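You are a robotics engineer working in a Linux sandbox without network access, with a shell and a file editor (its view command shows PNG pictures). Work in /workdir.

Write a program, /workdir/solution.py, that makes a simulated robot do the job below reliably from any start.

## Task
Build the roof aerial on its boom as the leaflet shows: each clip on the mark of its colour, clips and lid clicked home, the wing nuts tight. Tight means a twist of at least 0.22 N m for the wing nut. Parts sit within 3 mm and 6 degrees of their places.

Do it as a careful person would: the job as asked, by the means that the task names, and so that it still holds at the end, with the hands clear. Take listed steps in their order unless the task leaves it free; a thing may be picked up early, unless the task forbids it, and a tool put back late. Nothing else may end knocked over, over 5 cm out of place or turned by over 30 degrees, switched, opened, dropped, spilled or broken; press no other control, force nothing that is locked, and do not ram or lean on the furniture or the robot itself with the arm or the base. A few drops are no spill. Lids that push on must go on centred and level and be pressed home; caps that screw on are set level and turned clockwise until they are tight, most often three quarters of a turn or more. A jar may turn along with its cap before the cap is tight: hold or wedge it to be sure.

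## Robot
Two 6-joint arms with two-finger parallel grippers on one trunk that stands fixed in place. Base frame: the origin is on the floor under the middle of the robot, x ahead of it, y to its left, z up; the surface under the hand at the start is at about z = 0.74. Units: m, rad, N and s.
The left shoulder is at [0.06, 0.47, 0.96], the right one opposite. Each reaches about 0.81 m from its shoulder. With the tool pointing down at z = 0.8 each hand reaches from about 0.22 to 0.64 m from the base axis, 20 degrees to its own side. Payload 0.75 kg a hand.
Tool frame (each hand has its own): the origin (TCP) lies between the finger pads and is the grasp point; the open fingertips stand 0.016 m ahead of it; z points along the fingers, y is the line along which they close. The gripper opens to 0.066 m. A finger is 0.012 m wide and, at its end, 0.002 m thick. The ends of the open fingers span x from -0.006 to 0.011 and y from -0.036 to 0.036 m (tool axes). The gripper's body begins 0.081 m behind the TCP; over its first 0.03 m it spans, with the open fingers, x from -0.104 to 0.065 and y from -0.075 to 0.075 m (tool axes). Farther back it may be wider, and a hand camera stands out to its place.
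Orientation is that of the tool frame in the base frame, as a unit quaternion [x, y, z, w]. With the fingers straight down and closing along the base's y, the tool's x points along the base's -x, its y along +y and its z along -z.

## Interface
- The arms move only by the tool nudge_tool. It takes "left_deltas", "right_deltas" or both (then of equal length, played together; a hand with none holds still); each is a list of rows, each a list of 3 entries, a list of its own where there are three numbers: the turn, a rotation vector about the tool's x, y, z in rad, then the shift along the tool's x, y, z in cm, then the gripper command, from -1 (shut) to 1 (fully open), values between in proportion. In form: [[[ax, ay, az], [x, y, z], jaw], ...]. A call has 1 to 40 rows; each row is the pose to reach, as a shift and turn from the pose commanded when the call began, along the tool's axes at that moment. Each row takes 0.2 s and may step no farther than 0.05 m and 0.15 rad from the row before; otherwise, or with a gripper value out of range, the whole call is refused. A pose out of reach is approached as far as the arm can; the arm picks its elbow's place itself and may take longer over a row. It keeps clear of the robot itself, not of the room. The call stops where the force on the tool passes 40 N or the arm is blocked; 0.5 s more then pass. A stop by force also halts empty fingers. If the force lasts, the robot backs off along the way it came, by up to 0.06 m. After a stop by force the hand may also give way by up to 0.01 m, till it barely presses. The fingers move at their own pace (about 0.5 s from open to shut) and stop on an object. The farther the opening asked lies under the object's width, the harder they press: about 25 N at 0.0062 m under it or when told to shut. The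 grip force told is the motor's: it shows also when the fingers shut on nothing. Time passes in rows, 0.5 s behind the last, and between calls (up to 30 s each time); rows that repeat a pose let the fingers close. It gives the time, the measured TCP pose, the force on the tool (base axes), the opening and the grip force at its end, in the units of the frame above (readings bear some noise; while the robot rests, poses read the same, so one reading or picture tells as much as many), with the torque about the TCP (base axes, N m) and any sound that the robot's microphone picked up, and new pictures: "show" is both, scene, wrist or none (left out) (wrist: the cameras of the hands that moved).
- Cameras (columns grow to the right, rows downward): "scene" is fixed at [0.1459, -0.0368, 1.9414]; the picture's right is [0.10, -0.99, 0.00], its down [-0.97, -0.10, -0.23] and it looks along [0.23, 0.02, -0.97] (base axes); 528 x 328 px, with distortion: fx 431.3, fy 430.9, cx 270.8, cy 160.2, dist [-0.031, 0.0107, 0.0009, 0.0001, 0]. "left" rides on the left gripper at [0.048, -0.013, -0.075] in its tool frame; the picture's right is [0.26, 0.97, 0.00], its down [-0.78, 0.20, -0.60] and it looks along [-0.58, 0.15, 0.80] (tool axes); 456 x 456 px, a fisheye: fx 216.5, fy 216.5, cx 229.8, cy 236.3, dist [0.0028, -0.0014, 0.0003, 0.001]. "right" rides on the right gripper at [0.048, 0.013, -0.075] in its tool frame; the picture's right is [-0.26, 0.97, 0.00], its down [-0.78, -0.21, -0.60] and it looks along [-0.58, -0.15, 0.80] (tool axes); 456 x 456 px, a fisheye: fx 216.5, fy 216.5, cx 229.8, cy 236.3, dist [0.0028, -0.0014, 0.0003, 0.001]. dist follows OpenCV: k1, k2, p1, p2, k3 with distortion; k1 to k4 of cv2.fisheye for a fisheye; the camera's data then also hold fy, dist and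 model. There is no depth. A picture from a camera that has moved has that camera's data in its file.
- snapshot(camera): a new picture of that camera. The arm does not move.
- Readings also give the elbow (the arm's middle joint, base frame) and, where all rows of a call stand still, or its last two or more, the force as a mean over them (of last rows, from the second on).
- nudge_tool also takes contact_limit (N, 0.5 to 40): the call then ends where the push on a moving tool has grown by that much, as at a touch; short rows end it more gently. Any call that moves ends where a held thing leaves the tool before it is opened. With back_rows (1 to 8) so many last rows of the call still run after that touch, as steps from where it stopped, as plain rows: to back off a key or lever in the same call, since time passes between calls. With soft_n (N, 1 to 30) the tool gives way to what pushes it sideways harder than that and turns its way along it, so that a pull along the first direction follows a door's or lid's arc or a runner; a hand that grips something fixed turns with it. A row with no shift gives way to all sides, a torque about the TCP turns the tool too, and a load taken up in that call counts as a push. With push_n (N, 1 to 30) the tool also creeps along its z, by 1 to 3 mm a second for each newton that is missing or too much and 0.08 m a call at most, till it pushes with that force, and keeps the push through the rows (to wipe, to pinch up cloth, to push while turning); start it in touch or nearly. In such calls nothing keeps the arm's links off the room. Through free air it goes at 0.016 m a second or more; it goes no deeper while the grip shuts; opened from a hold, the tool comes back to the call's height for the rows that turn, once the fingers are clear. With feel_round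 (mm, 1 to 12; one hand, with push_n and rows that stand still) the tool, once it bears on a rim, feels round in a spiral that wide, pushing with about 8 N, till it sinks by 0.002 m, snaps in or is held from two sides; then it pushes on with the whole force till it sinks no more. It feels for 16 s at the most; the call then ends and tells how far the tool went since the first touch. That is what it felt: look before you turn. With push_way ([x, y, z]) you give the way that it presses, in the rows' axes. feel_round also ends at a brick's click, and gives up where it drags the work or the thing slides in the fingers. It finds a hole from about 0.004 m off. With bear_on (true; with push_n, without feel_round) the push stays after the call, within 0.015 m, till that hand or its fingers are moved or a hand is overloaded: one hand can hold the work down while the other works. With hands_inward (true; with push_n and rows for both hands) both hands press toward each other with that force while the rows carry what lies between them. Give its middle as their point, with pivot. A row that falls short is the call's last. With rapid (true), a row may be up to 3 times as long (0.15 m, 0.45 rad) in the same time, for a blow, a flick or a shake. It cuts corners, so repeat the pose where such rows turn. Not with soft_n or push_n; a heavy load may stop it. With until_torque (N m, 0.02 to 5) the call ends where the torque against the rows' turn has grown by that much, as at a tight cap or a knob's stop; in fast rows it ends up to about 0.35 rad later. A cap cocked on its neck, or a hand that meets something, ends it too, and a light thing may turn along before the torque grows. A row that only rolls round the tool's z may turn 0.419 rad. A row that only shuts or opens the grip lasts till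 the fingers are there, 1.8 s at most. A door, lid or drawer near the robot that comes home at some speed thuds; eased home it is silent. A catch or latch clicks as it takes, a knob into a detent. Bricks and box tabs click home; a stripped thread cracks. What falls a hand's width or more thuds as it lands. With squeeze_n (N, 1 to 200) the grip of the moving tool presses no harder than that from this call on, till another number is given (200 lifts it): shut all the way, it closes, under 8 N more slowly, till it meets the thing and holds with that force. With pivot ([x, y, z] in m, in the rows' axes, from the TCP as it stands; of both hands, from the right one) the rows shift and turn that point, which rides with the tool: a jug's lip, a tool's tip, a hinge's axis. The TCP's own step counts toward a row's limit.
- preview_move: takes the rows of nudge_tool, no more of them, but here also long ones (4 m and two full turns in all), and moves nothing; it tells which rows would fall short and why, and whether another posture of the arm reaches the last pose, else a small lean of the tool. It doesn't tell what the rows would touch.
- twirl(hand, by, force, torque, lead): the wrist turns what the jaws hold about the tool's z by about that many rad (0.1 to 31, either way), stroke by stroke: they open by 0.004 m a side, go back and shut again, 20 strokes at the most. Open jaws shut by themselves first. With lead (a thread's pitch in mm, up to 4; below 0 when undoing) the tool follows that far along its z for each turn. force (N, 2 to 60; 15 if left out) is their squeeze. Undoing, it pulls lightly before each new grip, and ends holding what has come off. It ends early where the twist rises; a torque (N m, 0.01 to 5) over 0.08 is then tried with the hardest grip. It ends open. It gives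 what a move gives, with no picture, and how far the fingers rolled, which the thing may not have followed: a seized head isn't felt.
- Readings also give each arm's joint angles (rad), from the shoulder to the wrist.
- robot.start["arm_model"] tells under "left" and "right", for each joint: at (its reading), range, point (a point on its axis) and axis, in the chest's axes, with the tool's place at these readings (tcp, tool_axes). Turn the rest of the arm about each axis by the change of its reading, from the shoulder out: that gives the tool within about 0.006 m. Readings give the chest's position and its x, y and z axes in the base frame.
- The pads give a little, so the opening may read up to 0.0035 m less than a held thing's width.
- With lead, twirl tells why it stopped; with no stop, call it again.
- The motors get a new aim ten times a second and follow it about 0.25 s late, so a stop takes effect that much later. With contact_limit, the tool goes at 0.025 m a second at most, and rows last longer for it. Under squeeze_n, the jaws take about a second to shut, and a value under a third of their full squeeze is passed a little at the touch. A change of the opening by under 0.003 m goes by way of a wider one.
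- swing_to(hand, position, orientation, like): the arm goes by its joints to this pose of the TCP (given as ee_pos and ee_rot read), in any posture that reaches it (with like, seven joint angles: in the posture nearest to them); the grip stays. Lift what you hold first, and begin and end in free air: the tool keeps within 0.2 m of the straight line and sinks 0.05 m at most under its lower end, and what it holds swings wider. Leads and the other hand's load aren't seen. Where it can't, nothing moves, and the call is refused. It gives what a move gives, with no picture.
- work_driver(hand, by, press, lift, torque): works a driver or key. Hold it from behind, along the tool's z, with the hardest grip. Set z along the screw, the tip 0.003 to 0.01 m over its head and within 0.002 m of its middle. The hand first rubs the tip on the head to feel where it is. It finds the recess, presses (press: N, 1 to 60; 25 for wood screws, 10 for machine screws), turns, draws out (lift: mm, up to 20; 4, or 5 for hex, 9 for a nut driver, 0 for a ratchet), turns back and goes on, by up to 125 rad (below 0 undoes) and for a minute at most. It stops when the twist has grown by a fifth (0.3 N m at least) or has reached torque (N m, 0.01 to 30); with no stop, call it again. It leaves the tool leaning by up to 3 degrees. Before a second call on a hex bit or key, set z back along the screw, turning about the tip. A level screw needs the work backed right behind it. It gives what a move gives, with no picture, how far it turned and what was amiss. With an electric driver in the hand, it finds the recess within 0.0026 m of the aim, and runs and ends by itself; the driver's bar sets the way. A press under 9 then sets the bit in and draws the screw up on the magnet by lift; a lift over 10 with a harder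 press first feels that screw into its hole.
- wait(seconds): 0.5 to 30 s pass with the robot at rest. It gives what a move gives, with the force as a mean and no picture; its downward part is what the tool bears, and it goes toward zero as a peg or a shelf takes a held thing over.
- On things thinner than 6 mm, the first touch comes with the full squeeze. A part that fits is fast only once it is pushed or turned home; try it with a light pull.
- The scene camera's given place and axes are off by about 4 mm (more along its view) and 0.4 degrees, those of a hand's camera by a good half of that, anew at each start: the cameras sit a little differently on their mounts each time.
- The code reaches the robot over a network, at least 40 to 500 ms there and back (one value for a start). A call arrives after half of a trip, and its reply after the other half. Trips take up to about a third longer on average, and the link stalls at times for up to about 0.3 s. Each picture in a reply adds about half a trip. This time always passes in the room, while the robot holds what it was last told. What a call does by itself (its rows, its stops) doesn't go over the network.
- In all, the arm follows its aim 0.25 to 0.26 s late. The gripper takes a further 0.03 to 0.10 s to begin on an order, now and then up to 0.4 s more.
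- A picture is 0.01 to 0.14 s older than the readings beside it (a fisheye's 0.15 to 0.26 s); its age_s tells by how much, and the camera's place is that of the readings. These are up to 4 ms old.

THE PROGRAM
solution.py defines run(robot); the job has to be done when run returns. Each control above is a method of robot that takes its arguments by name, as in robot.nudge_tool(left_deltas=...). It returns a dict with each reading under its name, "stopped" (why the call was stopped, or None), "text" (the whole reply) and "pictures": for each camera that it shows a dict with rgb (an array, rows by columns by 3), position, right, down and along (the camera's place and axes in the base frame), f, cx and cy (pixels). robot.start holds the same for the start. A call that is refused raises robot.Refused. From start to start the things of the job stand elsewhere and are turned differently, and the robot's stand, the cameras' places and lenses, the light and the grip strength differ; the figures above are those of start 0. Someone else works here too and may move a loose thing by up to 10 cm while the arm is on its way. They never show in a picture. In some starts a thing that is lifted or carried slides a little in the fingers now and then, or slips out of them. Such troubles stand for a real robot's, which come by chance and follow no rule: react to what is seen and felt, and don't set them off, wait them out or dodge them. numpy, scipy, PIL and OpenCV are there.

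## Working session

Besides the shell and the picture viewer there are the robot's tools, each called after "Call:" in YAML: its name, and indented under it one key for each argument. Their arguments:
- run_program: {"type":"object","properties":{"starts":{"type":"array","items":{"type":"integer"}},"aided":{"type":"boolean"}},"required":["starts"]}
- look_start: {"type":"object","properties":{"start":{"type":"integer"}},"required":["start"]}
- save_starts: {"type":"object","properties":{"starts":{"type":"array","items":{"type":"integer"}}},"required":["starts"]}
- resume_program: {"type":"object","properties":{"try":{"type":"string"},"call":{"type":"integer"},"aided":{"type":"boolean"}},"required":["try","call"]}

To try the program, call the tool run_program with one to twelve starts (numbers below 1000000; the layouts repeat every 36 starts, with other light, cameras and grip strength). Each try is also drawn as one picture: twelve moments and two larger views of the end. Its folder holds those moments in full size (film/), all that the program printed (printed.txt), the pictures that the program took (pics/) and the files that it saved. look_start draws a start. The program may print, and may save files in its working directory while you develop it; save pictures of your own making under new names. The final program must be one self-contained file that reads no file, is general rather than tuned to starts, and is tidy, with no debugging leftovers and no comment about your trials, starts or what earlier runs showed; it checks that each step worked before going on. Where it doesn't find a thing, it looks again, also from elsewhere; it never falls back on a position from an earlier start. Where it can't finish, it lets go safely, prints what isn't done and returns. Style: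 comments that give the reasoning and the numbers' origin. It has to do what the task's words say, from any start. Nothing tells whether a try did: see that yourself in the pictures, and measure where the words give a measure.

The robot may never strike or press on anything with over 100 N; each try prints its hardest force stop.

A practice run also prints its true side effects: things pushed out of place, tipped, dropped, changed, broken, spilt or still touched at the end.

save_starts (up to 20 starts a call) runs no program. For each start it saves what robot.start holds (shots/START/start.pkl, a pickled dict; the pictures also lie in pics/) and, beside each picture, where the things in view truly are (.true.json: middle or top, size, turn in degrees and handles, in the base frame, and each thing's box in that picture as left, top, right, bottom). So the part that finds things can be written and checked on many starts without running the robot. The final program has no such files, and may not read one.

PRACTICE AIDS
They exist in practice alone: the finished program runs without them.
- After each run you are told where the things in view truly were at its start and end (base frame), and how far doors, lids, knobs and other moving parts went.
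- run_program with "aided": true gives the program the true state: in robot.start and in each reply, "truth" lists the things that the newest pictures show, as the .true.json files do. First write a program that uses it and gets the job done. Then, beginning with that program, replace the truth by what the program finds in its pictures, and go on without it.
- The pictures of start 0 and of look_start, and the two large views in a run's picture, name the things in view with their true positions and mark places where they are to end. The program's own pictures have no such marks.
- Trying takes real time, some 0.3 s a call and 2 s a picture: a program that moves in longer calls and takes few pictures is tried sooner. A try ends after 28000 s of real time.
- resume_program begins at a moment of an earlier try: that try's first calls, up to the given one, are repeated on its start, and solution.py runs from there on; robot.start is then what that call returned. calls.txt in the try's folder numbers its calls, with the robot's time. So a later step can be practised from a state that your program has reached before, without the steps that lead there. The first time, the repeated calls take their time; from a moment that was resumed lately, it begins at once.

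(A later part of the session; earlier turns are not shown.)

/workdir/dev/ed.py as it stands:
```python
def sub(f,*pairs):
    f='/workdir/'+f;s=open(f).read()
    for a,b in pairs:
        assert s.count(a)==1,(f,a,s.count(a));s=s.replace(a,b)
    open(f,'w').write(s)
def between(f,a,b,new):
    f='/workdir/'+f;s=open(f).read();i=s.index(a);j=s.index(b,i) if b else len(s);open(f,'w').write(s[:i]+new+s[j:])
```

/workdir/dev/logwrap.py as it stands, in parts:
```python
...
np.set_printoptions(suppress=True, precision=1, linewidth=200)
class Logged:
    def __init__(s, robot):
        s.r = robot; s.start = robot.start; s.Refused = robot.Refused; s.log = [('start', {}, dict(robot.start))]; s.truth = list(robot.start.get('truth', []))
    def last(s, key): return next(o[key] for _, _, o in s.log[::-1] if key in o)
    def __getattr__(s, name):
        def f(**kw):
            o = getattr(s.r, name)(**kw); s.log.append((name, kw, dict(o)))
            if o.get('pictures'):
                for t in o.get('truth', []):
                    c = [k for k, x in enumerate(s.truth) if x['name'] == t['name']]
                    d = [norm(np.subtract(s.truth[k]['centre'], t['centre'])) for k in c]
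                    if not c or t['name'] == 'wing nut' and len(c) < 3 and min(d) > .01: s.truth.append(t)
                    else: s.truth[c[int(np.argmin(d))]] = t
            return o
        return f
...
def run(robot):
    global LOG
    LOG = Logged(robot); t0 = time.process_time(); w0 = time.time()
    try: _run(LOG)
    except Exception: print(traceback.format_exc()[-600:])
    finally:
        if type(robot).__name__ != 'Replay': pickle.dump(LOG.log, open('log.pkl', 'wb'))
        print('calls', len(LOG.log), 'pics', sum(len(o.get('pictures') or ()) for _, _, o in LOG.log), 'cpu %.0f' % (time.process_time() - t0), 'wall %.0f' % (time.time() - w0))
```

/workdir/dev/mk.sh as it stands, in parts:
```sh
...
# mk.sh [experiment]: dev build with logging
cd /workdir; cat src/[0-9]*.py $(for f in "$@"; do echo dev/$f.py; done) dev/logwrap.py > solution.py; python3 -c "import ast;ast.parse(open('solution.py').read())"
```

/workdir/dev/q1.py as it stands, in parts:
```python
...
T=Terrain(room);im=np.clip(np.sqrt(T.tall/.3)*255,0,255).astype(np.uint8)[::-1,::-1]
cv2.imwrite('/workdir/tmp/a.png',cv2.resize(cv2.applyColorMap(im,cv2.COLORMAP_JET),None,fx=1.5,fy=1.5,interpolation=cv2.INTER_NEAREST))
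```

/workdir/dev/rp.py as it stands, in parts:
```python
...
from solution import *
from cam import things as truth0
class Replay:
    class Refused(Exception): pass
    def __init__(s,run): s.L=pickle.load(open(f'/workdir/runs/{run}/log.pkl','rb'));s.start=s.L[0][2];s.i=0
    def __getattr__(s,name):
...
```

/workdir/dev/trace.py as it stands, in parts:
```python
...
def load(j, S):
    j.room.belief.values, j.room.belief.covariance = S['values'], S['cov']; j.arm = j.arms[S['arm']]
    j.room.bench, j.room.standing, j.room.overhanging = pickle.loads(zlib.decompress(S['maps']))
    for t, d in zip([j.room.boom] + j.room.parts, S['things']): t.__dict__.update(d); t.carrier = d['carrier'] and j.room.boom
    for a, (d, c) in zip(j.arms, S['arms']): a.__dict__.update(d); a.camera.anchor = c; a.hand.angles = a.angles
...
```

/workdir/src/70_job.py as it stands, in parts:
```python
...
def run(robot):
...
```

```bash
cd /workdir; grep -n "== " runs/024_start54/trace.txt | head -14; awk '/== .*blue/{n++} n==1' runs/024_start54/trace.txt | head -40 | cut -c1-190
```

```text
1:35 == t67 orange director left tilt 20 w16 firm 1 slide 0 cost 1.0 seat
10:81 == t156 yellow director right tilt 41 w8 firm 0 slide 0 cost 3.4 table [406. -50.] lean 0
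15:105 == t234 yellow director left tilt 30 w16 firm 1 slide 0 cost 1.5 seat
23:134 == t330 green director right tilt 30 w16 firm 1 slide 0 cost 1.5 seat
51:279 == t618 blue director right tilt 20 w16 firm 1 slide 5 cost 1.4 seat
92:441 == t940 blue director right tilt 20 w16 firm 1 slide 0 cost 1.0 seat
133:623 == t1277 blue director right tilt 20 w16 firm 1 slide 0 cost 1.0 seat
175:812 == t1599 blue director right tilt 20 w16 firm 1 slide 0 cost 1.0 seat
218:997 == t1905 blue director right tilt 20 w16 firm 1 slide 0 cost 1.0 seat
259:1184 == t2202 blue director right tilt 20 w16 firm 1 slide 0 cost 1.0 seat
303:1392 == t2524 blue director right tilt 20 w16 firm 1 slide 0 cost 1.0 seat
349:1606 == t2852 blue director right tilt 20 w16 firm 1 slide 0 cost 1.0 seat
390:1780 == t3126 white director right tilt 36 w8 firm 0 slide 9 cost 3.5 table [390. -66.] lean 0
398:1812 == t3257 white director right tilt 48 w8 firm 0 slide 6 cost 4.5 table [454. -82.] lean 0
279 == t618 blue director right tilt 20 w16 firm 1 slide 5 cost 1.4 seat
281   look free w23.8 boom 0.88 part 0.92 0.56 true [ -64. -195.   13.] 178.0/0 err [0.1 1.9 0.2] 0/0 
288   look held w14.8 boom 0.85 part 0.77 0.46 true [ -53. -225.   55.] 180.0/1 err [-0.   1.3 -0.6] -1/2 
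290   look held w14.8 boom 0.88 part 0.81 0.34 true [  -3. -172.   80.] 90.0/2 err [ 0.1 -0.1 -0.2] -0/1 off [ 5.  30.3  0.9]
300   look held w14.8 boom 0.98 part 0.86 0.38 true [  -2. -176.   60.] 90.0/3 err [-0.1  0.1 -0.3] -0/1 off [ 2.3 10.2  0.9]
305   look held w14.8 boom 0.97 part 0.83 0.33 true [   0. -176.   64.] 90.0/4 err [-0.3 -0.1 -0.1] -0/1 off [ 0.4 14.4  0.6]
315   look held w14.8 boom 0.96 part 0.84 0.35 true [   0. -175.   53.] 90.0/4 err [-0.7  0.1 -0.4] -0/1 off [1.2 3.1 0.5]
315   press False click False Fz [9.4, 15.4, 14.9, 19.4, 4.8] [1.2 3.1 0.5]
317   look held w14.8 boom 0.99 part 0.83 0.34 true [   0. -174.   67.] 90.0/3 err [-0.2 -0.8 -1.1] -0/1 off [ 1.1 16.4  0.8]
319   look held w14.8 boom 0.97 part 0.82 0.33 true [   0. -176.   65.] 90.0/3 err [-0.7 -0.3  0.1] -1/0 off [ 0.7 15.6  0.6]
330   look held w14.8 boom 0.96 part 0.85 0.37 true [   0. -177.   53.] 90.0/4 err [-0.6  0.1 -0.5] -1/1 off [1. 3. 1.]
330   press False click False Fz [15.5, 18.0, 20.8, 24.4, 11.9] [1. 3. 1.]
332   look held w14.8 boom 0.97 part 0.80 0.34 true [   0. -176.   65.] 90.0/3 err [-0.8 -0.2 -0.5] -1/0 off [ 0.9 15.   0.6]
338   look held w14.8 boom 0.97 part 0.82 0.33 true [   1. -176.   65.] 90.0/3 err [-0.1 -0.4  0.1] 0/0 off [ 0.9 15.6  0.3]
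349   look held w14.8 boom 0.96 part 0.85 0.38 true [   1. -175.   53.] 90.0/3 err [-1.1 -1.  -0.6] -0/0 off [0.1 2.9 0.3]
349   press False click False Fz [16.7, 21.2, 22.1, 30.7, 14.7] [0.1 2.9 0.3]
351   look held w14.8 boom 0.99 part 0.81 0.36 true [   0. -175.   58.] 90.0/2 err [-0.2 -0.6 -0.4] -0/0 off [0.5 8.1 0.5]
356   look held w14.8 boom 0.97 part 0.78 0.33 true [  -1. -174.   64.] 90.0/2 err [-0.  -0.8 -0. ] -0/1 off [ 1.7 14.5  0.8]
366   look held w14.8 boom 0.97 part 0.87 0.38 true [   0. -174.   53.] 90.0/3 err [-0.2 -1.  -0.5] -0/1 off [1.1 3.  0.6]
366   press False click False Fz [14.5, 17.0, 20.7, 24.8, 7.8] [1.1 3.  0.6]
368   look held w14.8 boom 0.97 part 0.85 0.36 true [  -1. -174.   65.] 91.0/2 err [ 0.  -0.6  0.2] -1/1 off [ 2.1 15.7  1.5]
378   look held w14.8 boom 0.99 part 0.90 0.41 true [  -1. -175.   61.] 91.0/3 err [-0.4 -1.  -0.2] -2/1 off [ 1.5 11.3  1.7]
388   look held w14.8 boom 0.97 part 0.85 0.37 true [  -1. -176.   53.] 90.0/3 err [ 0.2 -1.  -0. ] -1/1 off [1.4 3.5 1.8]
388   press False click False Fz [15.6, 19.3, 17.9, 22.8, 6.8] [1.4 3.5 1.8]
390   look held w14.8 boom 0.97 part 0.82 0.38 true [  -2. -176.   64.] 90.0/3 err [-0.4 -0.9 -0.5] -1/2 off [ 2.9 14.1  2.3]
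393   look held w14.8 boom 0.99 part 0.85 0.33 true [   1. -175.   66.] 92.0/2 err [-0.3 -0.2 -0.7] -2/0 off [ 1.  15.8  0.5]
397   look held w14.8 boom 0.98 part 0.82 0.33 true [   4. -175.   62.] 92.0/3 err [-0.2 -0.2 -0.2] -2/1 off [ 4.  12.3  0.6]
397   press False click False Fz [-2.6, 3.8, 7.0, 9.8] [ 4.  12.3  0.6]
399   look held w14.8 boom 0.96 part 0.78 0.37 true [  -1. -176.   62.] 92.0/1 err [-0.2 -0.8 -0.7] -2/1 off [ 1.7 11.8  1.2]
403   look held w14.8 boom 0.97 part 0.83 0.33 true [   0. -176.   64.] 92.0/2 err [-1.  -1.1 -0.4] -2/0 off [ 1.6 14.1  0.4]
406   look held w14.8 boom 0.98 part 0.87 0.34 true [   0. -177.   66.] 91.0/3 err [ 0.1 -0.7 -0.4] -1/0 off [ 1.6 16.1  0.5]
417   look held w14.8 boom 0.97 part 0.84 0.38 true [   0. -176.   53.] 92.0/3 err [-0.2 -0.3 -0.4] -2/1 off [0.2 3.1 0.6]
417   press False click False Fz [16.9, 22.7, 25.0, 20.6, 9.7] [0.2 3.1 0.6]
419   look held w14.8 boom 0.97 part 0.86 0.34 true [   1. -178.   62.] 91.0/2 err [-0.7 -0.6  0.2] -1/1 off [ 2.6 12.7  0.8]
423   look held w14.8 boom 0.98 part 0.82 0.32 true [   0. -174.   63.] 92.0/3 err [-0.4 -0.7  0. ] -2/0 off [ 1.3 13.5  0.3]
433   look held w14.8 boom 0.97 part 0.82 0.36 true [   0. -170.   54.] 92.0/3 err [-0.1 -0.3 -0.2] -2/1 off [5.7 4.3 0.5]
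433   press False click False Fz [11.8, 16.9, 18.2, 24.7, 9.4] [5.7 4.3 0.5]
434 !!! move it does not go home
434 free_hand blue director
436   look held w14.8 boom 0.81 part 0.75 0.38 true [  79. -306.   39.] 121.0/2 err [-0.3 -1.5  1.1] -1/4 
```

```bash
cd /workdir; sed -n 1,50p runs/024_start54/trace.txt | cut -c1-160; ls runs/024_start54/pics | sed -n '60,64p'
```

```text
35 == t67 orange director left tilt 20 w16 firm 1 slide 0 cost 1.0 seat
39   look free w24.2 boom 1.00 part 0.89 0.48 true [-132. -145.   13.] 167.0/0 err [-0.3 -0.2  0.6] 0/0 
53   look held w14.8 boom 0.99 part 0.87 0.40 true [-130. -144.   55.] 168.0/1 err [-0.1 -0.5  0.2] -1/1 
55   look held w14.8 boom 0.98 part 0.78 0.28 true [ -3. -45.  80.] -90.0/1 err [ 0.9  0.1 -1.1] -1/1 off [ 2.5 29.4  0.9]
65   look held w14.8 boom 0.99 part 0.79 0.28 true [ -2. -44.  65.] -90.0/1 err [ 0.6  0.1 -0.8] -0/0 off [ 1.5 14.7  0.4]
67   look held w14.8 boom 0.99 part 0.81 0.27 true [ -1. -45.  64.] -90.0/0 err [ 1.   0.6 -1.1] 0/0 off [ 0.5 13.4  0.4]
77   look held w14.8 boom 0.98 part 0.77 0.26 true [  0. -44.  50.] -90.0/1 err [ 0.5  0.  -1.3] -0/0 off [ 0.6 -0.8  0.4]
77   press True click False Fz [6.6, 10.3, 14.5, 16.3, 5.3] [ 0.6 -0.8  0.4]
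81   look free w23.8 boom 0.98 part 0.77 0.33 true [  0. -44.  51.] -90.0/0 err [ 0.8  0.4 -2.1] 1/3 off [ 0.9 -0.5  3.6]
81 == t156 yellow director right tilt 41 w8 firm 0 slide 0 cost 3.4 table [406. -50.] lean 0
85   look free w16.2 boom 0.03 part 0.90 0.53 true [ 225. -387.   13.] -149.0/0 err [2.3 3.4 0.1] -0/0 
98   look held w6.3 boom 0.00 part 0.87 0.45 true [ 229. -387.   60.] -148.0/2 err [ 2.   4.9 -0.2] -3/4 
100   look held w6.3 boom 0.85 part 0.85 0.34 true [-132. -164.   40.] -164.0/3 err [1.7 1.6 0.3] -3/6 
105   look free w16.2 boom 0.88 part 0.76 0.38 true [-126. -159.   13.] -164.0/0 err [2.3 1.6 0.6] -2/0 
105 == t234 yellow director left tilt 30 w16 firm 1 slide 0 cost 1.5 seat
108   look free w23.8 boom 0.98 part 0.96 0.55 true [-126. -159.   13.] -164.0/0 err [ 0.8 -0.2  0.6] 0/0 
117   look held w14.8 boom 0.97 part 0.80 0.50 true [-128. -157.   53.] -164.0/0 err [ 0.8 -0.2  0.6] -1/1 
119   look held w14.8 boom 0.97 part 0.80 0.21 true [  1. -91.  84.] -89.0/2 err [ 1.4  0.2 -1. ] -1/1 off [ 3.7 33.5  0.7]
124   look held w14.8 boom 0.96 part 0.87 0.23 true [ -2. -88.  63.] -90.0/2 err [ 1.3 -0.2 -0.7] -0/0 off [ 0.8 12.8  0.3]
129   * snap 
130   press True click True Fz [1.2, 1.0, 1.0, 2.3, 4.9, 5.5] [0.8 0.1 0.4]
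134   look free w23.8 boom 0.98 part 0.74 0.25 true [  0. -88.  50.] -90.0/0 err [ 0.  -0.  -0.5] 0/0 off [ 0.  -0.   0.1]
134 == t330 green director right tilt 30 w16 firm 1 slide 0 cost 1.5 seat
138   look free w24.2 boom 0.00 part 0.94 0.68 true [-113. -343.   13.] 8.0/0 err [-1.3  0.6  0.7] 0/0 
150   look held w14.8 boom 0.00 part 0.67 0.46 true [-112. -344.   54.] 9.0/0 err [-2.5  0.   0. ] -0/1 
152   look held w14.8 boom 0.96 part 0.82 0.48 true [   5. -131.   85.] 90.0/1 err [-0.5 -1.3 -0.1] 0/1 off [ 4.6 35.4  0.7]
162   look held w14.8 boom 0.97 part 0.85 0.43 true [   1. -131.   64.] 90.0/1 err [ 0.  -0.7 -0.5] -0/1 off [ 1.1 14.   0.8]
169   look held w14.8 boom 0.98 part 0.84 0.42 true [   1. -131.   65.] 90.0/1 err [-0.1 -0.8 -0.3] -0/0 off [ 0.9 15.2  0.2]
173   look held w14.8 boom 0.98 part 0.83 0.46 true [   2. -130.   60.] 90.0/1 err [-0.3 -0.7  0.4] -0/1 off [ 2.2 10.9  0.5]
173   press False click False Fz [1.7, 1.4, 1.1, 4.0] [ 2.2 10.9  0.5]
175   look held w14.8 boom 0.95 part 0.87 0.46 true [   0. -130.   67.] 90.0/1 err [-0.1 -0.3  0.1] -0/0 off [ 1.8 17.6  0.4]
182   look held w14.8 boom 0.97 part 0.84 0.42 true [   1. -133.   65.] 90.0/0 err [-0.2 -0.1  0.4] 0/0 off [ 1.3 15.9  0.5]
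189   look held w14.8 boom 0.97 part 0.86 0.42 true [   0. -132.   64.] 90.0/1 err [-0.3  0.   0.2] -0/1 off [ 0.3 14.7  0.6]
200   look held w14.8 boom 0.99 part 0.86 0.43 true [   1. -131.   53.] 90.0/1 err [-0.6 -0.4 -0.7] -0/1 off [0.8 2.8 1. ]
200   press False click False Fz [16.3, 23.0, 22.4, 27.9, 14.2] [0.8 2.8 1. ]
202   look held w14.8 boom 0.98 part 0.86 0.42 true [   0. -132.   61.] 90.0/0 err [-0.4 -0.2 -0.5] -0/0 off [ 0.5 11.   0.4]
209   look held w14.8 boom 0.96 part 0.84 0.43 true [   2. -132.   66.] 91.0/1 err [-0.2 -0.4 -0.5] -1/1 off [ 1.9 16.   0.8]
215   look held w14.8 boom 0.97 part 0.86 0.42 true [   0. -132.   65.] 90.0/0 err [-0.1 -0.8 -0.7] -1/0 off [ 0.9 14.8  0.5]
226   look held w14.8 boom 0.99 part 0.89 0.44 true [   1. -131.   53.] 90.0/1 err [-0.6 -0.6 -0.6] -0/1 off [0.7 2.9 0.5]
226   press False click False Fz [11.9, 19.2, 21.4, 26.1, 8.3] [0.7 2.9 0.5]
228   look held w14.8 boom 0.98 part 0.84 0.42 true [  -1. -134.   58.] 90.0/1 err [ 0.6 -0.8 -0.3] -1/1 off [3.  8.2 1.2]
238   look held w14.8 boom 0.98 part 0.87 0.46 true [   0. -131.   66.] 89.0/0 err [-0.  -0.4 -0.5] 0/0 off [ 0.6 16.   0.8]
249   look held w14.8 boom 0.98 part 0.83 0.42 true [   0. -132.   53.] 90.0/1 err [ 0.3  0.  -0.5] -1/1 off [0.4 3.  0.6]
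249   press False click False Fz [15.5, 18.6, 23.0, 28.5, 14.0] [0.4 3.  0.6]
251   look held w14.8 boom 0.96 part 0.87 0.50 true [   0. -134.   62.] 89.0/1 err [-0.1  0.2 -3.5] -1/2 off [2.  9.  1.9]
257   look held w14.8 boom 0.95 part 0.87 0.47 true [   0. -133.   68.] 90.0/2 err [ 0.3  0.4 -3.4] -0/1 off [ 0.7 15.1  0.6]
264   look held w14.8 boom 0.96 part 0.86 0.45 true [  -1. -134.   67.] 91.0/2 err [ 0.4  0.8 -2.8] -1/0 off [ 1.3 14.7  0.4]
275   look held w14.8 boom 0.97 part 0.87 0.47 true [   0. -133.   53.] 91.0/2 err [ 0.2  1.  -3.9] -1/1 off [ 0.4 -0.4  1.2]
275   press True click False Fz [15.5, 16.1, 15.9, 18.2, 7.4] [ 0.4 -0.4  1.2]
279   look free w23.8 boom 0.97 part 0.78 0.53 true [   0. -132.   51.] 91.0/0 err [ 0.  -0.  -1.5] -1/0 off [0.  0.  0.1]
1026_right.png
1028_right.json
1028_right.png
1038_right.json
1038_right.png
```

View /workdir/runs/024_start54/film.png

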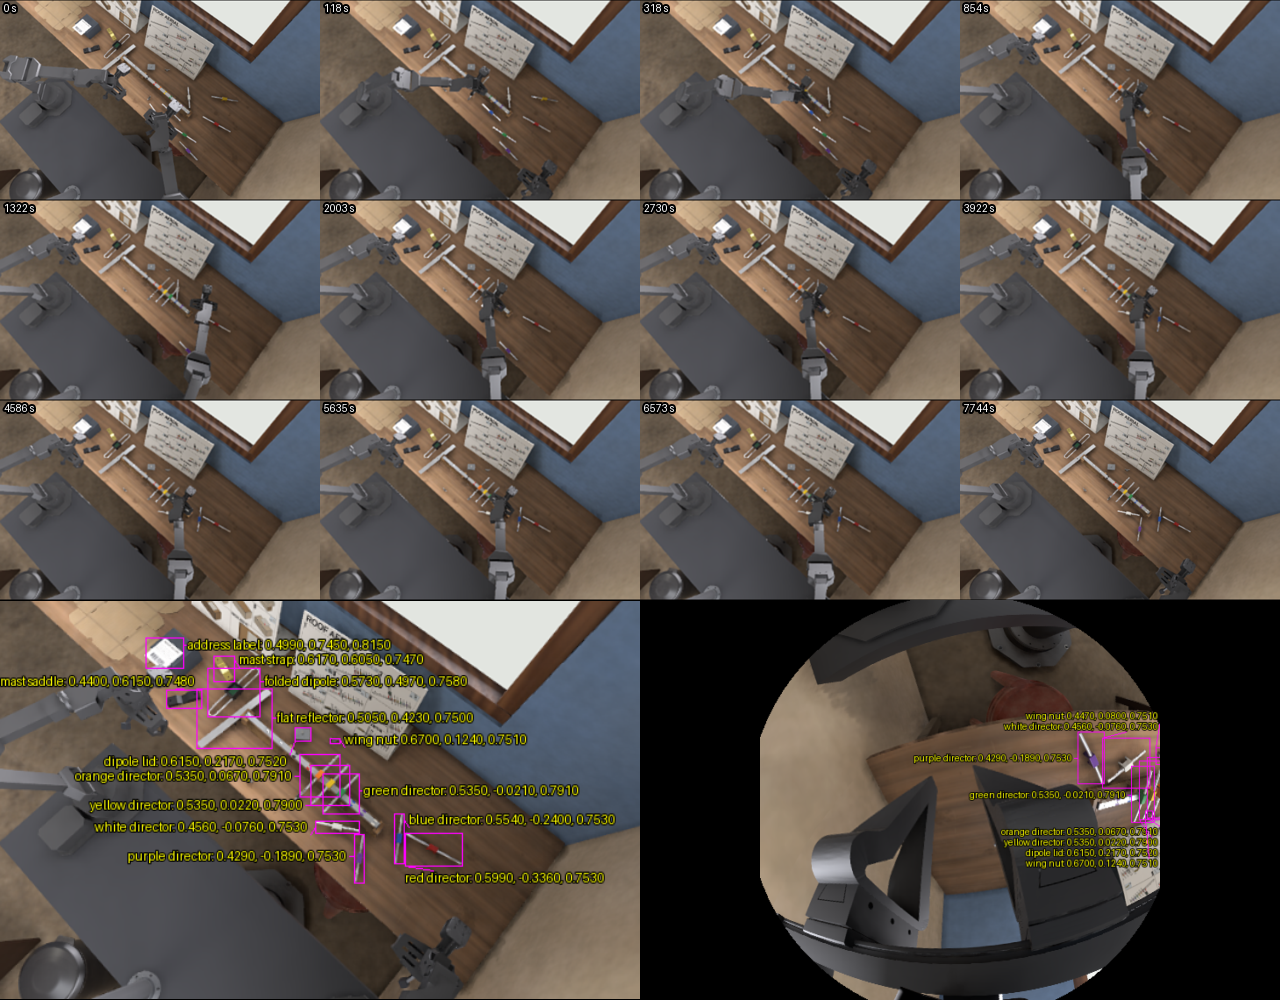

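```bash
cd /workdir; cat > dev/slim.py <<'E'
"""strip pictures from a log, cache it"""
import pickle,os
def slim(run):
    f=f'/workdir/tmp/slim_{run}.pk'
    if not os.path.exists(f):
        L=pickle.load(open(f'/workdir/runs/{run}/log.pkl','rb'))
        for n,k,o in L:
            for p in (o.get('pictures') or {}).values(): p.pop('rgb',None)
        pickle.dump(L,open(f,'wb'))
    return pickle.load(open(f,'rb'))
E
cd dev; python3 - <<'E'
from slim import *
import numpy as np
np.set_printoptions(suppress=True,precision=3,linewidth=200)
L=slim('024_start54')
for h,a,b in (('left',67,78),('right',189,201),('right',319,331)):
  for i in range(a,b):
    n,k,o=L[i]
    if n=='snapshot': print(i,'snap',list(o));continue
    print(i,np.delete(o[h+'_joint angles'],2),np.array(o[h+'_ee_pos'])*1e3,o[h+'_contact_force'],o[h+'_torque'],np.round(k[h+'_deltas'][-1][1],2)*10,o.get('heard'))
print(L[198][2]['text'][:900])
E
```

```text
67 snap ['stopped', 'text', 'taken', 'truth', 'pictures']
68 [ 0.773  0.983  0.824 -0.253  1.121  0.859] [533.9  69.9 817.7] [-0.3, 1.5, 1.7] [0.04, 0.1, 0.0] [3.3 1.  6.3] None
69 [ 0.775  0.988  0.824 -0.255  1.114  0.86 ] [534.2  69.3 814.6] [0.2, -1.7, 1.3] [0.07, 0.09, 0.01] [ 1.2 -0.   3.8] None
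70 [ 0.775  0.993  0.829 -0.255  1.103  0.862] [534.2  69.4 810.1] [0.8, -0.3, 1.1] [0.04, 0.08, 0.03] [ 1.3 -0.   3.8] None
71 [ 0.775  0.995  0.833 -0.258  1.096  0.864] [534.3  69.6 807.9] [0.7, -0.5, 2.6] [0.08, 0.1, 0.06] [ 1.3 -0.   3.8] None
72 [ 0.775  1.002  0.834 -0.264  1.096  0.866] [534.1  71.2 803.8] [-1.4, 3.3, 6.6] [-0.02, 0.04, 0.0] [5.  2.1 6.4] None
73 [ 0.775  1.002  0.834 -0.264  1.096  0.866] [534.2  71.3 803.7] [-1.9, 2.1, 10.3] [0.01, -0.03, 0.0] [5.  2.1 6.4] None
74 [ 0.773  1.002  0.834 -0.262  1.096  0.862] [534.3  71.3 803.6] [-0.6, 0.4, 14.5] [0.0, -0.1, 0.01] [5.  2.1 6.4] None
75 [ 0.773  0.998  0.84  -0.264  1.091  0.864] [534.2  71.5 803.7] [0.3, 0.6, 16.3] [-0.13, -0.09, -0.02] [5.  2.1 6.4] None
76 [ 0.773  0.998  0.84  -0.262  1.091  0.862] [534.1  71.3 803.7] [1.5, -1.6, 5.3] [0.09, 0.12, 0.02] [-19.6  -7.6 -26.5] None
77 snap ['stopped', 'text', 'taken', 'truth', 'pictures']
189 snap ['stopped', 'text', 'taken', 'truth', 'pictures']
190 [ 0.894  1.058  0.759 -0.506  1.033 -2.042] [528.2 -19.7 811.5] [-3.1, -5.1, 1.1] [0.09, -0.11, 0.03] [-4.2  1.1  5.5] None
191 [ 0.894  1.061  0.759 -0.506  1.031 -2.042] [527.9 -20.3 809.4] [0.9, 0.9, 1.3] [-0.05, 0.05, -0.02] [-2.1 -0.1  3.4] None
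192 [ 0.894  1.068  0.759 -0.508  1.028 -2.04 ] [528.2 -20.2 806. ] [-2.2, -3.9, 4.0] [-0.09, 0.08, -0.05] [-2.1 -0.1  3.4] None
193 [ 0.895  1.07   0.757 -0.511  1.025 -2.037] [528.2 -19.1 805.2] [-6.0, -6.2, 8.0] [-0.04, 0.06, -0.05] [-2.1 -0.1  3.4] None
194 [ 0.895  1.075  0.75  -0.515  1.023 -2.035] [529.2 -18.4 805. ] [-8.9, -10.2, 11.0] [-0.04, 0.08, -0.07] [-2.1 -0.1  3.4] None
195 [ 0.895  1.075  0.75  -0.517  1.021 -2.032] [529.3 -18.2 804.8] [-5.5, -5.2, 16.3] [-0.19, 0.14, -0.11] [-6.8  2.2  5.9] None
196 [ 0.895  1.075  0.752 -0.518  1.019 -2.03 ] [529.4 -18.1 804.7] [-4.1, -2.2, 23.0] [-0.17, 0.15, -0.14] [-6.8  2.2  5.9] None
197 [ 0.897  1.075  0.752 -0.522  1.019 -2.026] [529.3 -18.1 804.7] [-3.4, -0.7, 22.4] [-0.12, 0.11, -0.05] [-6.8  2.2  5.9] None
198 [ 0.895  1.07   0.763 -0.522  1.011 -2.021] [529.3 -18.2 804.6] [-3.1, -1.9, 27.9] [0.04, -0.05, 0.07] [-6.8  2.2  5.9] None
199 [ 0.897  1.075  0.754 -0.522  1.018 -2.025] [529.4 -18.  804.8] [-15.1, -13.8, 14.2] [0.0, 0.05, 0.03] [ 26.9  -8.2 -24.5] None
200 snap ['stopped', 'text', 'taken', 'truth', 'pictures']
319 snap ['stopped', 'text', 'taken', 'truth', 'pictures']
320 [ 0.81   0.99   0.848 -0.386  1.07   0.96 ] [537.2 -65.  813.5] [0.6, 0.7, 1.3] [-0.09, 0.06, -0.03] [17.3 -4.4 27.4] None
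321 [ 0.81   0.993  0.848 -0.386  1.066  0.96 ] [537.  -64.9 811.8] [-0.6, -0.6, 0.3] [-0.11, 0.09, -0.07] [1.6 0.2 3.6] None
322 [ 0.81   0.997  0.852 -0.387  1.056  0.967] [537.2 -64.3 808.9] [1.2, 2.0, 0.7] [-0.11, 0.11, -0.03] [1.6 0.2 3.6] None
323 [ 0.81   0.997  0.857 -0.389  1.049  0.97 ] [537.5 -64.  808. ] [-0.9, 2.9, 6.5] [-0.04, 0.17, -0.04] [1.6 0.2 3.6] None
324 [ 0.812  0.997  0.859 -0.393  1.044  0.972] [537.8 -63.7 807.8] [-2.2, 1.2, 13.1] [-0.09, 0.3, -0.03] [1.6 0.2 3.6] None
325 [ 0.812  0.991  0.867 -0.396  1.035  0.976] [537.7 -63.7 807.8] [-0.2, 2.0, 15.5] [0.02, 0.24, -0.06] [ 5.7 -1.8  6. ] None
326 [ 0.812  0.991  0.869 -0.396  1.035  0.977] [537.7 -63.7 807.7] [-1.9, -0.5, 18.0] [0.08, 0.15, 0.03] [ 5.8 -1.8  6. ] None
327 [ 0.812  0.991  0.869 -0.396  1.035  0.979] [537.7 -63.8 807.7] [1.2, 3.1, 20.8] [0.03, 0.2, -0.01] [ 5.8 -1.8  6. ] None
328 [ 0.81   0.991  0.871 -0.394  1.033  0.981] [537.7 -63.8 807.6] [3.1, 4.9, 24.4] [0.11, 0.17, -0.04] [ 5.8 -1.8  6. ] None
329 [ 0.81   0.99   0.871 -0.394  1.031  0.979] [537.7 -63.8 807.7] [-4.4, -1.7, 11.9] [0.09, 0.11, -0.01] [-22.5   6.7 -24.9] None
330 snap ['stopped', 'text', 'taken', 'truth', 'pictures']
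clock: 483.8
left_ee_pos: [0.2962, 0.4438, 1.0015]
left_ee_rot: [0.004, 1.0, -0.006, -0.004]
left_contact_force: [-0.2, 1.1, -0.6]
left_torque: [-0.01, 0.0, 0.01]
left_grip_width: 0.0238
left_finger_force: 0.1
left_joint angles: [0.098, -0.375, 0.0, 2.147, 0.014, 1.379, 0.086]
left_elbow: [0.0049, 0.475, 1.2609]
right_ee_pos: [0.5293, -0.0182, 0.8046]
right_ee_rot: [0.961, -0.004, 0.276, 0.004]
right_contact_force: [-3.1, -1.9, 27.9]
right_torque: [0.04, -0.05, 0.07]
right_grip_width: 0.0148
right_finger_force: 33.4
right_joint angles: [0.895, 1.07, 0.0, 0.763, -0.522, 1.011, -2.021]
right_elbow: [0.2421, -0.2421, 1.0521]
right joints allow a turn about the tool's z of: [5.061, -1.047]
chest position: [-0.0005, -0.0, 0.9601]
chest axes: [[1.0, 0.0, 0.0006], [0.0, 1.0, 0.0001], [-0.0006, -0.0001, 1.0]]
```

```bash
cd /workdir; cat > dev/s1.py <<'E'
import re,sys,glob
for f in sorted(glob.glob('/workdir/runs/%s*/trace.txt'%sys.argv[1])):
    print(f.split('/')[3]);cur=None;out=[];last=''
    for l in open(f):
        m=re.match(r'(\d+) == t\d+ (.*) (left|right) tilt (\d+).*(seat|table)',l)
        if m: out.append([m[1],m[2][:3]+m[2][-1]*m[2][-1].isdigit()+':'+m[3][0].upper()+m[4]+('>' if m[5]=='table' else '')])
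        m=re.search(r'true \[(.*?)\] (\S+)/(\d+)',l)
        if m: last='(%s;%s)'%(','.join(x.rstrip('.') for x in m[1].split()),m[3])
        m=re.search(r'press (\w+) click (\w+)',l)
        if m: out[-1].append(('+' if m[2]=='True' else 'o') if m[1]=='True' else last)
        if '!!!' in l and out: out[-1].append('!')
    print('  '+' '.join(('@'+o[0]+' ' if len(o)>3 else '')+''.join(o[1:]) for o in out[:int(sys.argv[2]) if len(sys.argv)>2 else 30]))
E
python3 dev/s1.py 024 | cut -c1-1500
```

```text
024_start37
  red:R20+ gre:R0+ blu:R20> blu:R0+ pur:R0+ whi:R20+ lid:R20> ora:R10> ora:R0+ yel:R0+ dip:L0+ lid:L0o sad:L0o ref:L0o str:L0o win1:L0! win1:L0o win2:L10> win2:L0o win3:R20> win3:L0! win3:L0o
024_start41
  red:R0> @56 red:L0(0,0,53;3)(0,-1,53;2)(0,-1,53;3)(-1,0,53;3)(0,1,53;3)(0,0,53;2)(0,-1,53;3)(0,0,53;2)! red:L0+ ora:R10+ @270 yel:R30(4,-86,62;3)+ gre:R10+ @331 blu:R0(1,-173,54;1)+ pur:R20+ whi:R0+ lid:L0> win2:L0> dip:L0+ lid:L0+ sad:L10o @567 ref:L0(2,120,63;2)(2,118,64;1)o @617 str:L0(2,221,82;0)(3,218,82;0)o win1:L0o @776 win2:L0(0,180,84;0)(0,180,83;0)(1,180,83;0)(1,180,84;0)(1,180,84;0)(3,178,86;2)(1,175,86;3)(0,175,86;4)! @921 win2:L0(2,177,86;1)! @948 win2:L0(1,178,86;1)o win3:L10> win3:L0! win3:L0o
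024_start44
  red:R10+ ora:R0+ yel:R0+ blu:R10+ gre:R30+ pur:R0+ whi:R0+ lid:L10> dip:L20+ lid:L20+ sad:L0o win1:L10> ref:L20o str:L0o win1:L0o win2:L0o @667 win3:L0o!!
024_start46
  red:R30+ ora:R20> ora:R0+ yel:R0+ gre:R20+ pur:R0+ whi:R0+ lid:R10> blu:R14> blu:R0+ dip:L0+ lid:L10+ sad:L0o ref:L10o @458 str:L0(0,221,82;0)o @508 win1:L0(1,122,74;3)(1,122,74;0)(5,119,79;4)(1,122,74;0)(1,122,86;2)(2,121,86;4)(3,121,86;8)(2,121,86;3)! @670 win1:L0(-3,97,79;0)(-2,97,79;1)(-4,97,73;6)(-10,94,68;6)(-11,96,66;3)(-15,96,64;2)(-21,93,59;2)(-20,96,76;3)! @788 win1:L0o!!
024_start51
  red:R10+ ora:R0+ gre:R0+ blu:R0+ pur:R0+ whi:R14>! whi:R20> whi:R0+ lid:R10> yel:R0+ dip:L0+ lid:L0+ @416 sad:L10(2,220,83;1)o win1:L0> ref:L0o str:L10o win1:L0o win2:L20> @693 win2:L0o!!
024_start52
  red:R10! red:R10+ @83 ora:R0(1,-42,59;1)+ yel:R0+ blu:R0+ pur:R0+ whi:R0+ win1:R20> gre:R0+ dip:L0+ lid:L0+ sad:L0> sad:L0o win2:L0> ref:L0o str:L0o win1:L0! win1:L0o win2:L0! win2:L0o win3:L10> win3:L0o
024_start54
  ora:L20o yel:R41> yel:L30+ @134 gre:R30(2,-130,60;1)(1,-131,53;1)(1,-131,53;1)(0,-132,53;1)o @279 blu:R20(0,-175,53;4)(0,-177,53;4)(1,-175,53;3)(0,-174,53;3)(-1,-176,53;3)(4,-175,62;3)(0,-176,53;3)(0,-170,54;3)! @441 blu:R20(0,-175,53;3)(0,-176,53;3)(0,-175,53;3)(0,-174,53;3)(0,-176,53;3)(0,-172,54;3)(1,-175,53;3)(0,-174,53;3)! @623 blu:R20(0,-176,52;3)(0,-175,52;3)(0,-172,58;3)(0,-175,52;3)(0,-175,52;3)(0,-175,52;3)(0,-175,52;3)(0,-175,52;3)! @812 blu:R20(0,-177,55;3)(0,-175,55;4)(0,-172,55;3)(0,-175,55;3)(0,-177,55;3)(0,-175,55;3)(0,-176,55;3)(0,-171,59;3)! @997 blu:R20(0,-175,52;3)(0,-176,52;4)(0,-175,53;3)(0,-175,52;4)(0,-176,52;4)(0,-175,53;3)(0,-176,52;3)(0,-175,53;3)! @1184 blu:R20(0,-175,52;3)(0,-175,52;3)(0,-176,52;3)(0,-175,52;3)(1,-175,52;3)(0,-175,52;3)(1,-175,53;2)(0,-175,53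;2)! @1392 blu:R20(0,-175,56;3)(0,-175,53;3)(0,-176,53;3)(0,-174,59;3)(0,-175,53;3)(0,-175,53;3)(0,-175,53;3)(0,-175,53;3)! @1606 blu:R20(0,-175,53;3)(0,-176,53;3)(0,-176,53;3)(0,-175,53;3)(0,-176,53;3)(0,-175,53;3)(0,-177,53;3)(0,-176,53;3)! whi:R36>! whi:R48> @1833 pur:R10(0,-221,53;2)(1,-219,53;1)(1,-218,53;1)(0,-218,53;2)(1,-219,53;2)(0,-221,53;2)(-1,-221,53;5)(1,-218,53;2)! @2036 pur:R10(1,-219,53;1)(0,-220,53;5)(1,-220,53;1)(0,-218,53;2)(1,-219,53;2)(0,-219,53;5)(0,-220,53;6)(0,-219,53;5)! @2258 pur:R10(-1,-220,51;4)(0,-220,51;4)(0,-220,51;2)(0,-220,51;1)(1,-223,54;1)(0,-219,52;5)(3,-222,62;5)(0,-219,52;5)! @2472 pur:R10(2,-219,62;5)(0,-220,54;5)(0,-220,54;4)(0,-220,54;4)(0,-219,54;5)(
024_start57
  red:R0> red:L10! red:L30+ ora:R30+ yel:R10+ gre:R0+ pur:R0+ whi:R30> whi:R0+ lid:R40> blu:R0+ dip:L0+ lid:R0> @414 lid:L0(0,60,80;1)(0,60,80;1)o sad:L10> sad:L0! sad:L180> sad:L20
```

```bash
cd /workdir; cat > dev/pv.py <<'E'
"""pv.py roi k RUN:call ... -> tmp/a.png"""
import sys,glob,cv2,numpy as np
x0,y0,x1,y1=eval(sys.argv[1]);k=float(sys.argv[2]);I=[]
for a in sys.argv[3:]:
    if ':' in a: run,a=a.split(':');run=run.replace('_','_start')
    f=[f for f in glob.glob(f'/workdir/runs/{run}/pics/{int(a):03d}_*.png') if 'scene' not in f][0]
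    im=cv2.resize((255*(cv2.imread(f)[y0:y1,x0:x1]/255.)**.7).astype(np.uint8),None,fx=k,fy=k,interpolation=cv2.INTER_CUBIC);cv2.putText(im,a,(4,16),0,.6,(0,255,255),2);I.append(im)
c=max(1,min(len(I),1500//I[0].shape[1]))
while len(I)%c:I.append(I[0]*0)
cv2.imwrite('/workdir/tmp/a.png',np.vstack([np.hstack(I[i:i+c]) for i in range(0,len(I),c)]))
E
sed -n 6,14p runs/024_start41/trace.txt | cut -c1-150; python3 dev/pv.py 120,110,330,320 2.3 024_54:130 200 330 1870 2>&1 | tail -1; grep -m3 -A0 "^18[3-9].*press" runs/024_start54/trace.txt
```

```text
56 == t116 red director left tilt 0 w16 firm 1 slide 0 cost 0.5 seat
60   look free w24.5 boom 0.95 part 0.87 0.62 true [-115.  -90.   13.] 15.0/0 err [-0.5 -0.3  0.5] -0/0 
74   look held w15.0 boom 0.98 part 0.80 0.53 true [-113.  -94.   57.] 15.0/2 err [-0.4  0.3  0. ] -0/1 
76   look held w14.8 boom 0.97 part 0.80 0.40 true [-2. -1. 79.] 90.0/1 err [ 1.3 -0.1 -1.3] -0/2 off [ 1.6 28.2  2.4]
78   look held w14.8 boom 0.97 part 0.74 0.41 true [-1.  0. 65.] 91.0/2 err [ 1.2  0.4 -1. ] -1/0 off [ 0.4 14.5  0.2]
89   look held w14.8 boom 0.97 part 0.78 0.39 true [ 0.  0. 53.] 91.0/3 err [ 0.5  0.5 -2. ] -1/1 off [0.8 1.5 0.6]
89   press False click False Fz [15.6, 21.1, 19.5, 25.8, 11.8] [0.8 1.5 0.6]
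91   look held w14.8 boom 0.98 part 0.74 0.42 true [-1.  1. 66.] 91.0/2 err [ 1.2 -0.2 -1.4] -1/0 off [ 0.8 15.1  0.4]
95   look held w14.8 boom 0.95 part 0.71 0.41 true [-1. -1. 65.] 90.0/2 err [ 0.9  0.2 -1.2] -0/0 off [ 0.8 14.3  0.5]
IndexError: list index out of range
1876   press False click False Fz [19.8, 18.5, 26.1, 30.8, 16.7] [1.  2.5 0.9]
--
1892   press False click False Fz [18.8, 20.1, 22.4, 26.3, 7.8] [0.7 2.3 0.3]
```

```bash
cd /workdir; python3 dev/pv.py 120,110,330,320 2.3 024_54:130 200 330 1876 024_41:89 91
```

```text
Traceback (most recent call last):
  File "/workdir/dev/pv.py", line 6, in <module>
    f=[f for f in glob.glob(f'/workdir/runs/{run}/pics/{int(a):03d}_*.png') if 'scene' not in f][0]
      ~~~~~~~~~~~~~~~~~~~~~~~~~~~~~~~~~~~~~~~~~~~~~~~~~~~~~~~~~~~~~~~~~~~~~~~~~~~~~~~~~~~~~~~~~~^^^
IndexError: list index out of range
```

View /workdir/tmp/a.png

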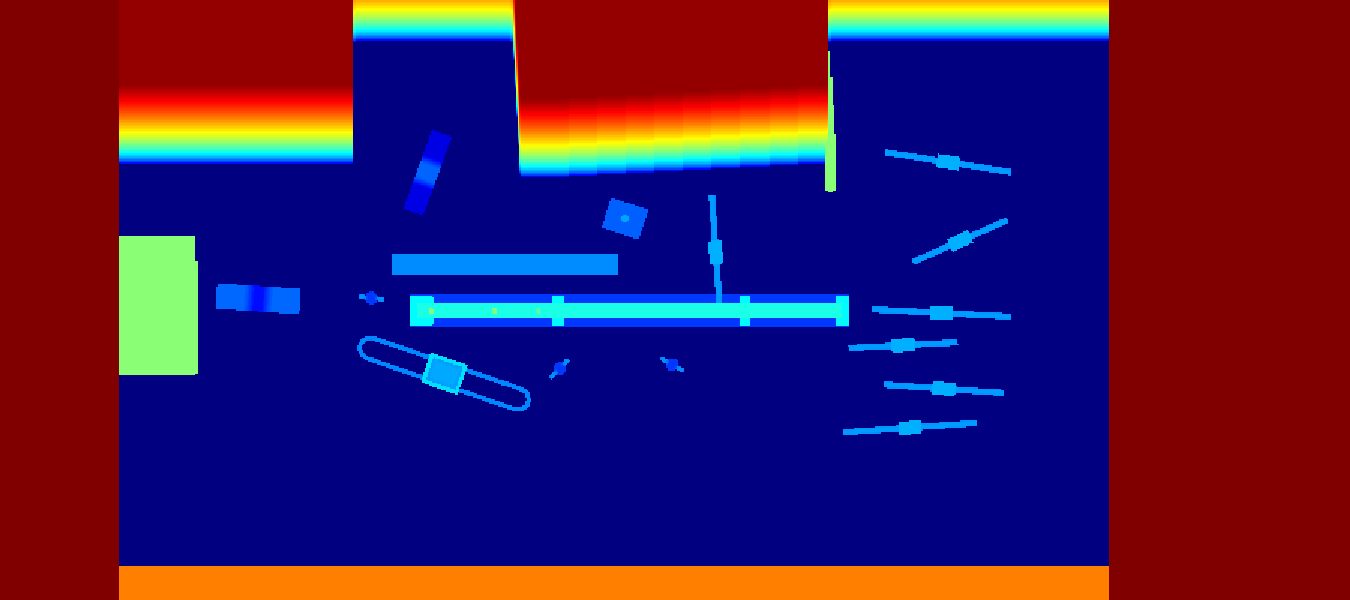

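```bash
cd /workdir; ls runs/024_start41/pics | grep png | sort -n | sed -n '18,36p' | tr '\n' ' '; ls runs/024_start54/pics | grep png | sort -n | sed -n '18,60p' | tr '\n' ' '; ls runs/024_start54/pics | grep png | sort -n | tail -2
```

```text
042_right.png 045_right.png 049_right.png 063_right.png 066_right.png 072_right.png 079_left.png 095_left.png 098_left.png 100_left.png 112_left.png 115_left.png 119_left.png 131_left.png 134_left.png 136_left.png 148_left.png 150_left.png 154_left.png 042_right.png 044_right.png 050_left.png 067_left.png 070_left.png 082_left.png 085_left.png 096_left.png 101_left.png 107_right.png 121_right.png 124_right.png 129_right.png 133_left.png 143_left.png 146_left.png 151_left.png 162_left.png 167_right.png 180_right.png 183_right.png 193_right.png 201_right.png 205_right.png 207_right.png 215_right.png 222_right.png 234_right.png 236_right.png 244_right.png 250_right.png 262_right.png 264_right.png 274_right.png 286_right.png 288_right.png 294_right.png 302_right.png 313_right.png 317_right.png 320_right.png 327_right.png 329_right.png 4707_right.png
4712_right.png
```

```bash
cd /workdir/dev; cat >> slim.py <<'E'
import glob,functools,cv2
@functools.cache
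def files(run):
    F=sorted((f for f in glob.glob(f'/workdir/runs/{run}/pics/*.png')),key=lambda f:int(os.path.basename(f).split('_')[0]))
    C=[i for i,(n,k,o) in enumerate(slim(run)) if n=='snapshot']
    return dict(zip(C[::-1],F[::-1]))
def pic(run,call): return cv2.imread(files(run)[call])
class Lazy(dict):
    def __missing__(s,k): return pic(*s['at'])[...,::-1].copy()
def full(run):
    L=slim(run)
    for i,(n,k,o) in enumerate(L):
        if n=='snapshot': o['pictures']={c:Lazy(p,at=(run,i)) for c,p in o['pictures'].items()}
    return L
E
python3 - <<'E'
from ed import *
sub('dev/pv.py',("import sys,glob,cv2,numpy as np","import sys,glob,cv2,numpy as np\nfrom slim import *"),("""f=[f for f in glob.glob(f'/workdir/runs/{run}/pics/{int(a):03d}_*.png') if 'scene' not in f][0]""","f=files(run)[int(a)]"))
sub('dev/rp.py',("s.L=pickle.load(open(f'/workdir/runs/{run}/log.pkl','rb'))","s.L=full(run)"),("from cam import","from slim import full,slim\nfrom cam import"))
sub('dev/logwrap.py',("s.log.append((name, kw, dict(o)))","s.log.append((name, kw, dict(o, pictures={c: {k: v for k, v in p.items() if k != 'rgb'} for c, p in (o.get('pictures') or {}).items()})))"),
("            o = getattr(s.r, name)","            if time.time() - s.t0 > WALL: raise TimeoutError\n            o = getattr(s.r, name)"),("s.r = robot;","s.r = robot; s.t0 = time.time();"),("class Logged:","WALL = globals().get('WALL', 4200)\nclass Logged:"),
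("'wall %.0f' % (time.time() - w0))","'wall %.0f' % (time.time() - w0), 'MB', __import__('resource').getrusage(0).ru_maxrss // 1000)"))
from slim import *
import pickle
L=pickle.load(open('/workdir/runs/024_start41/log.pkl','rb'))
print((L[89][2]['pictures']['left']['rgb']==pic('024_start41',89)[...,::-1]).all())
E
python3 pv.py 120,110,330,320 2.3 024_54:130 200 330 1876 024_41:89 91
```

```text
TrueTraceback (most recent call last):
  File "/workdir/dev/pv.py", line 7, in <module>
    f=files(run)[int(a)]
      ~~~~~~~~~~^^^^^^^^
KeyError: 130
```

View /workdir/tmp/a.png

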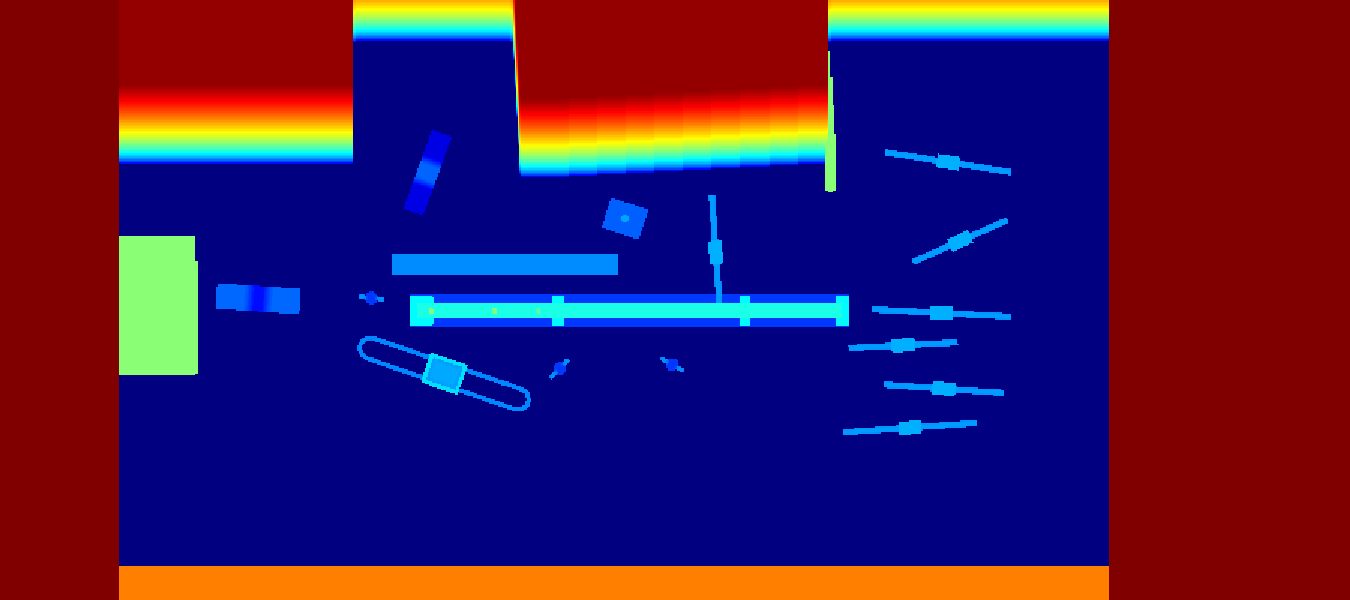

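```bash
cd /workdir/dev; python3 pv.py 120,110,330,320 2.3 024_54:124 200 330 1876 024_41:89 91
```

```text
(no output)
```

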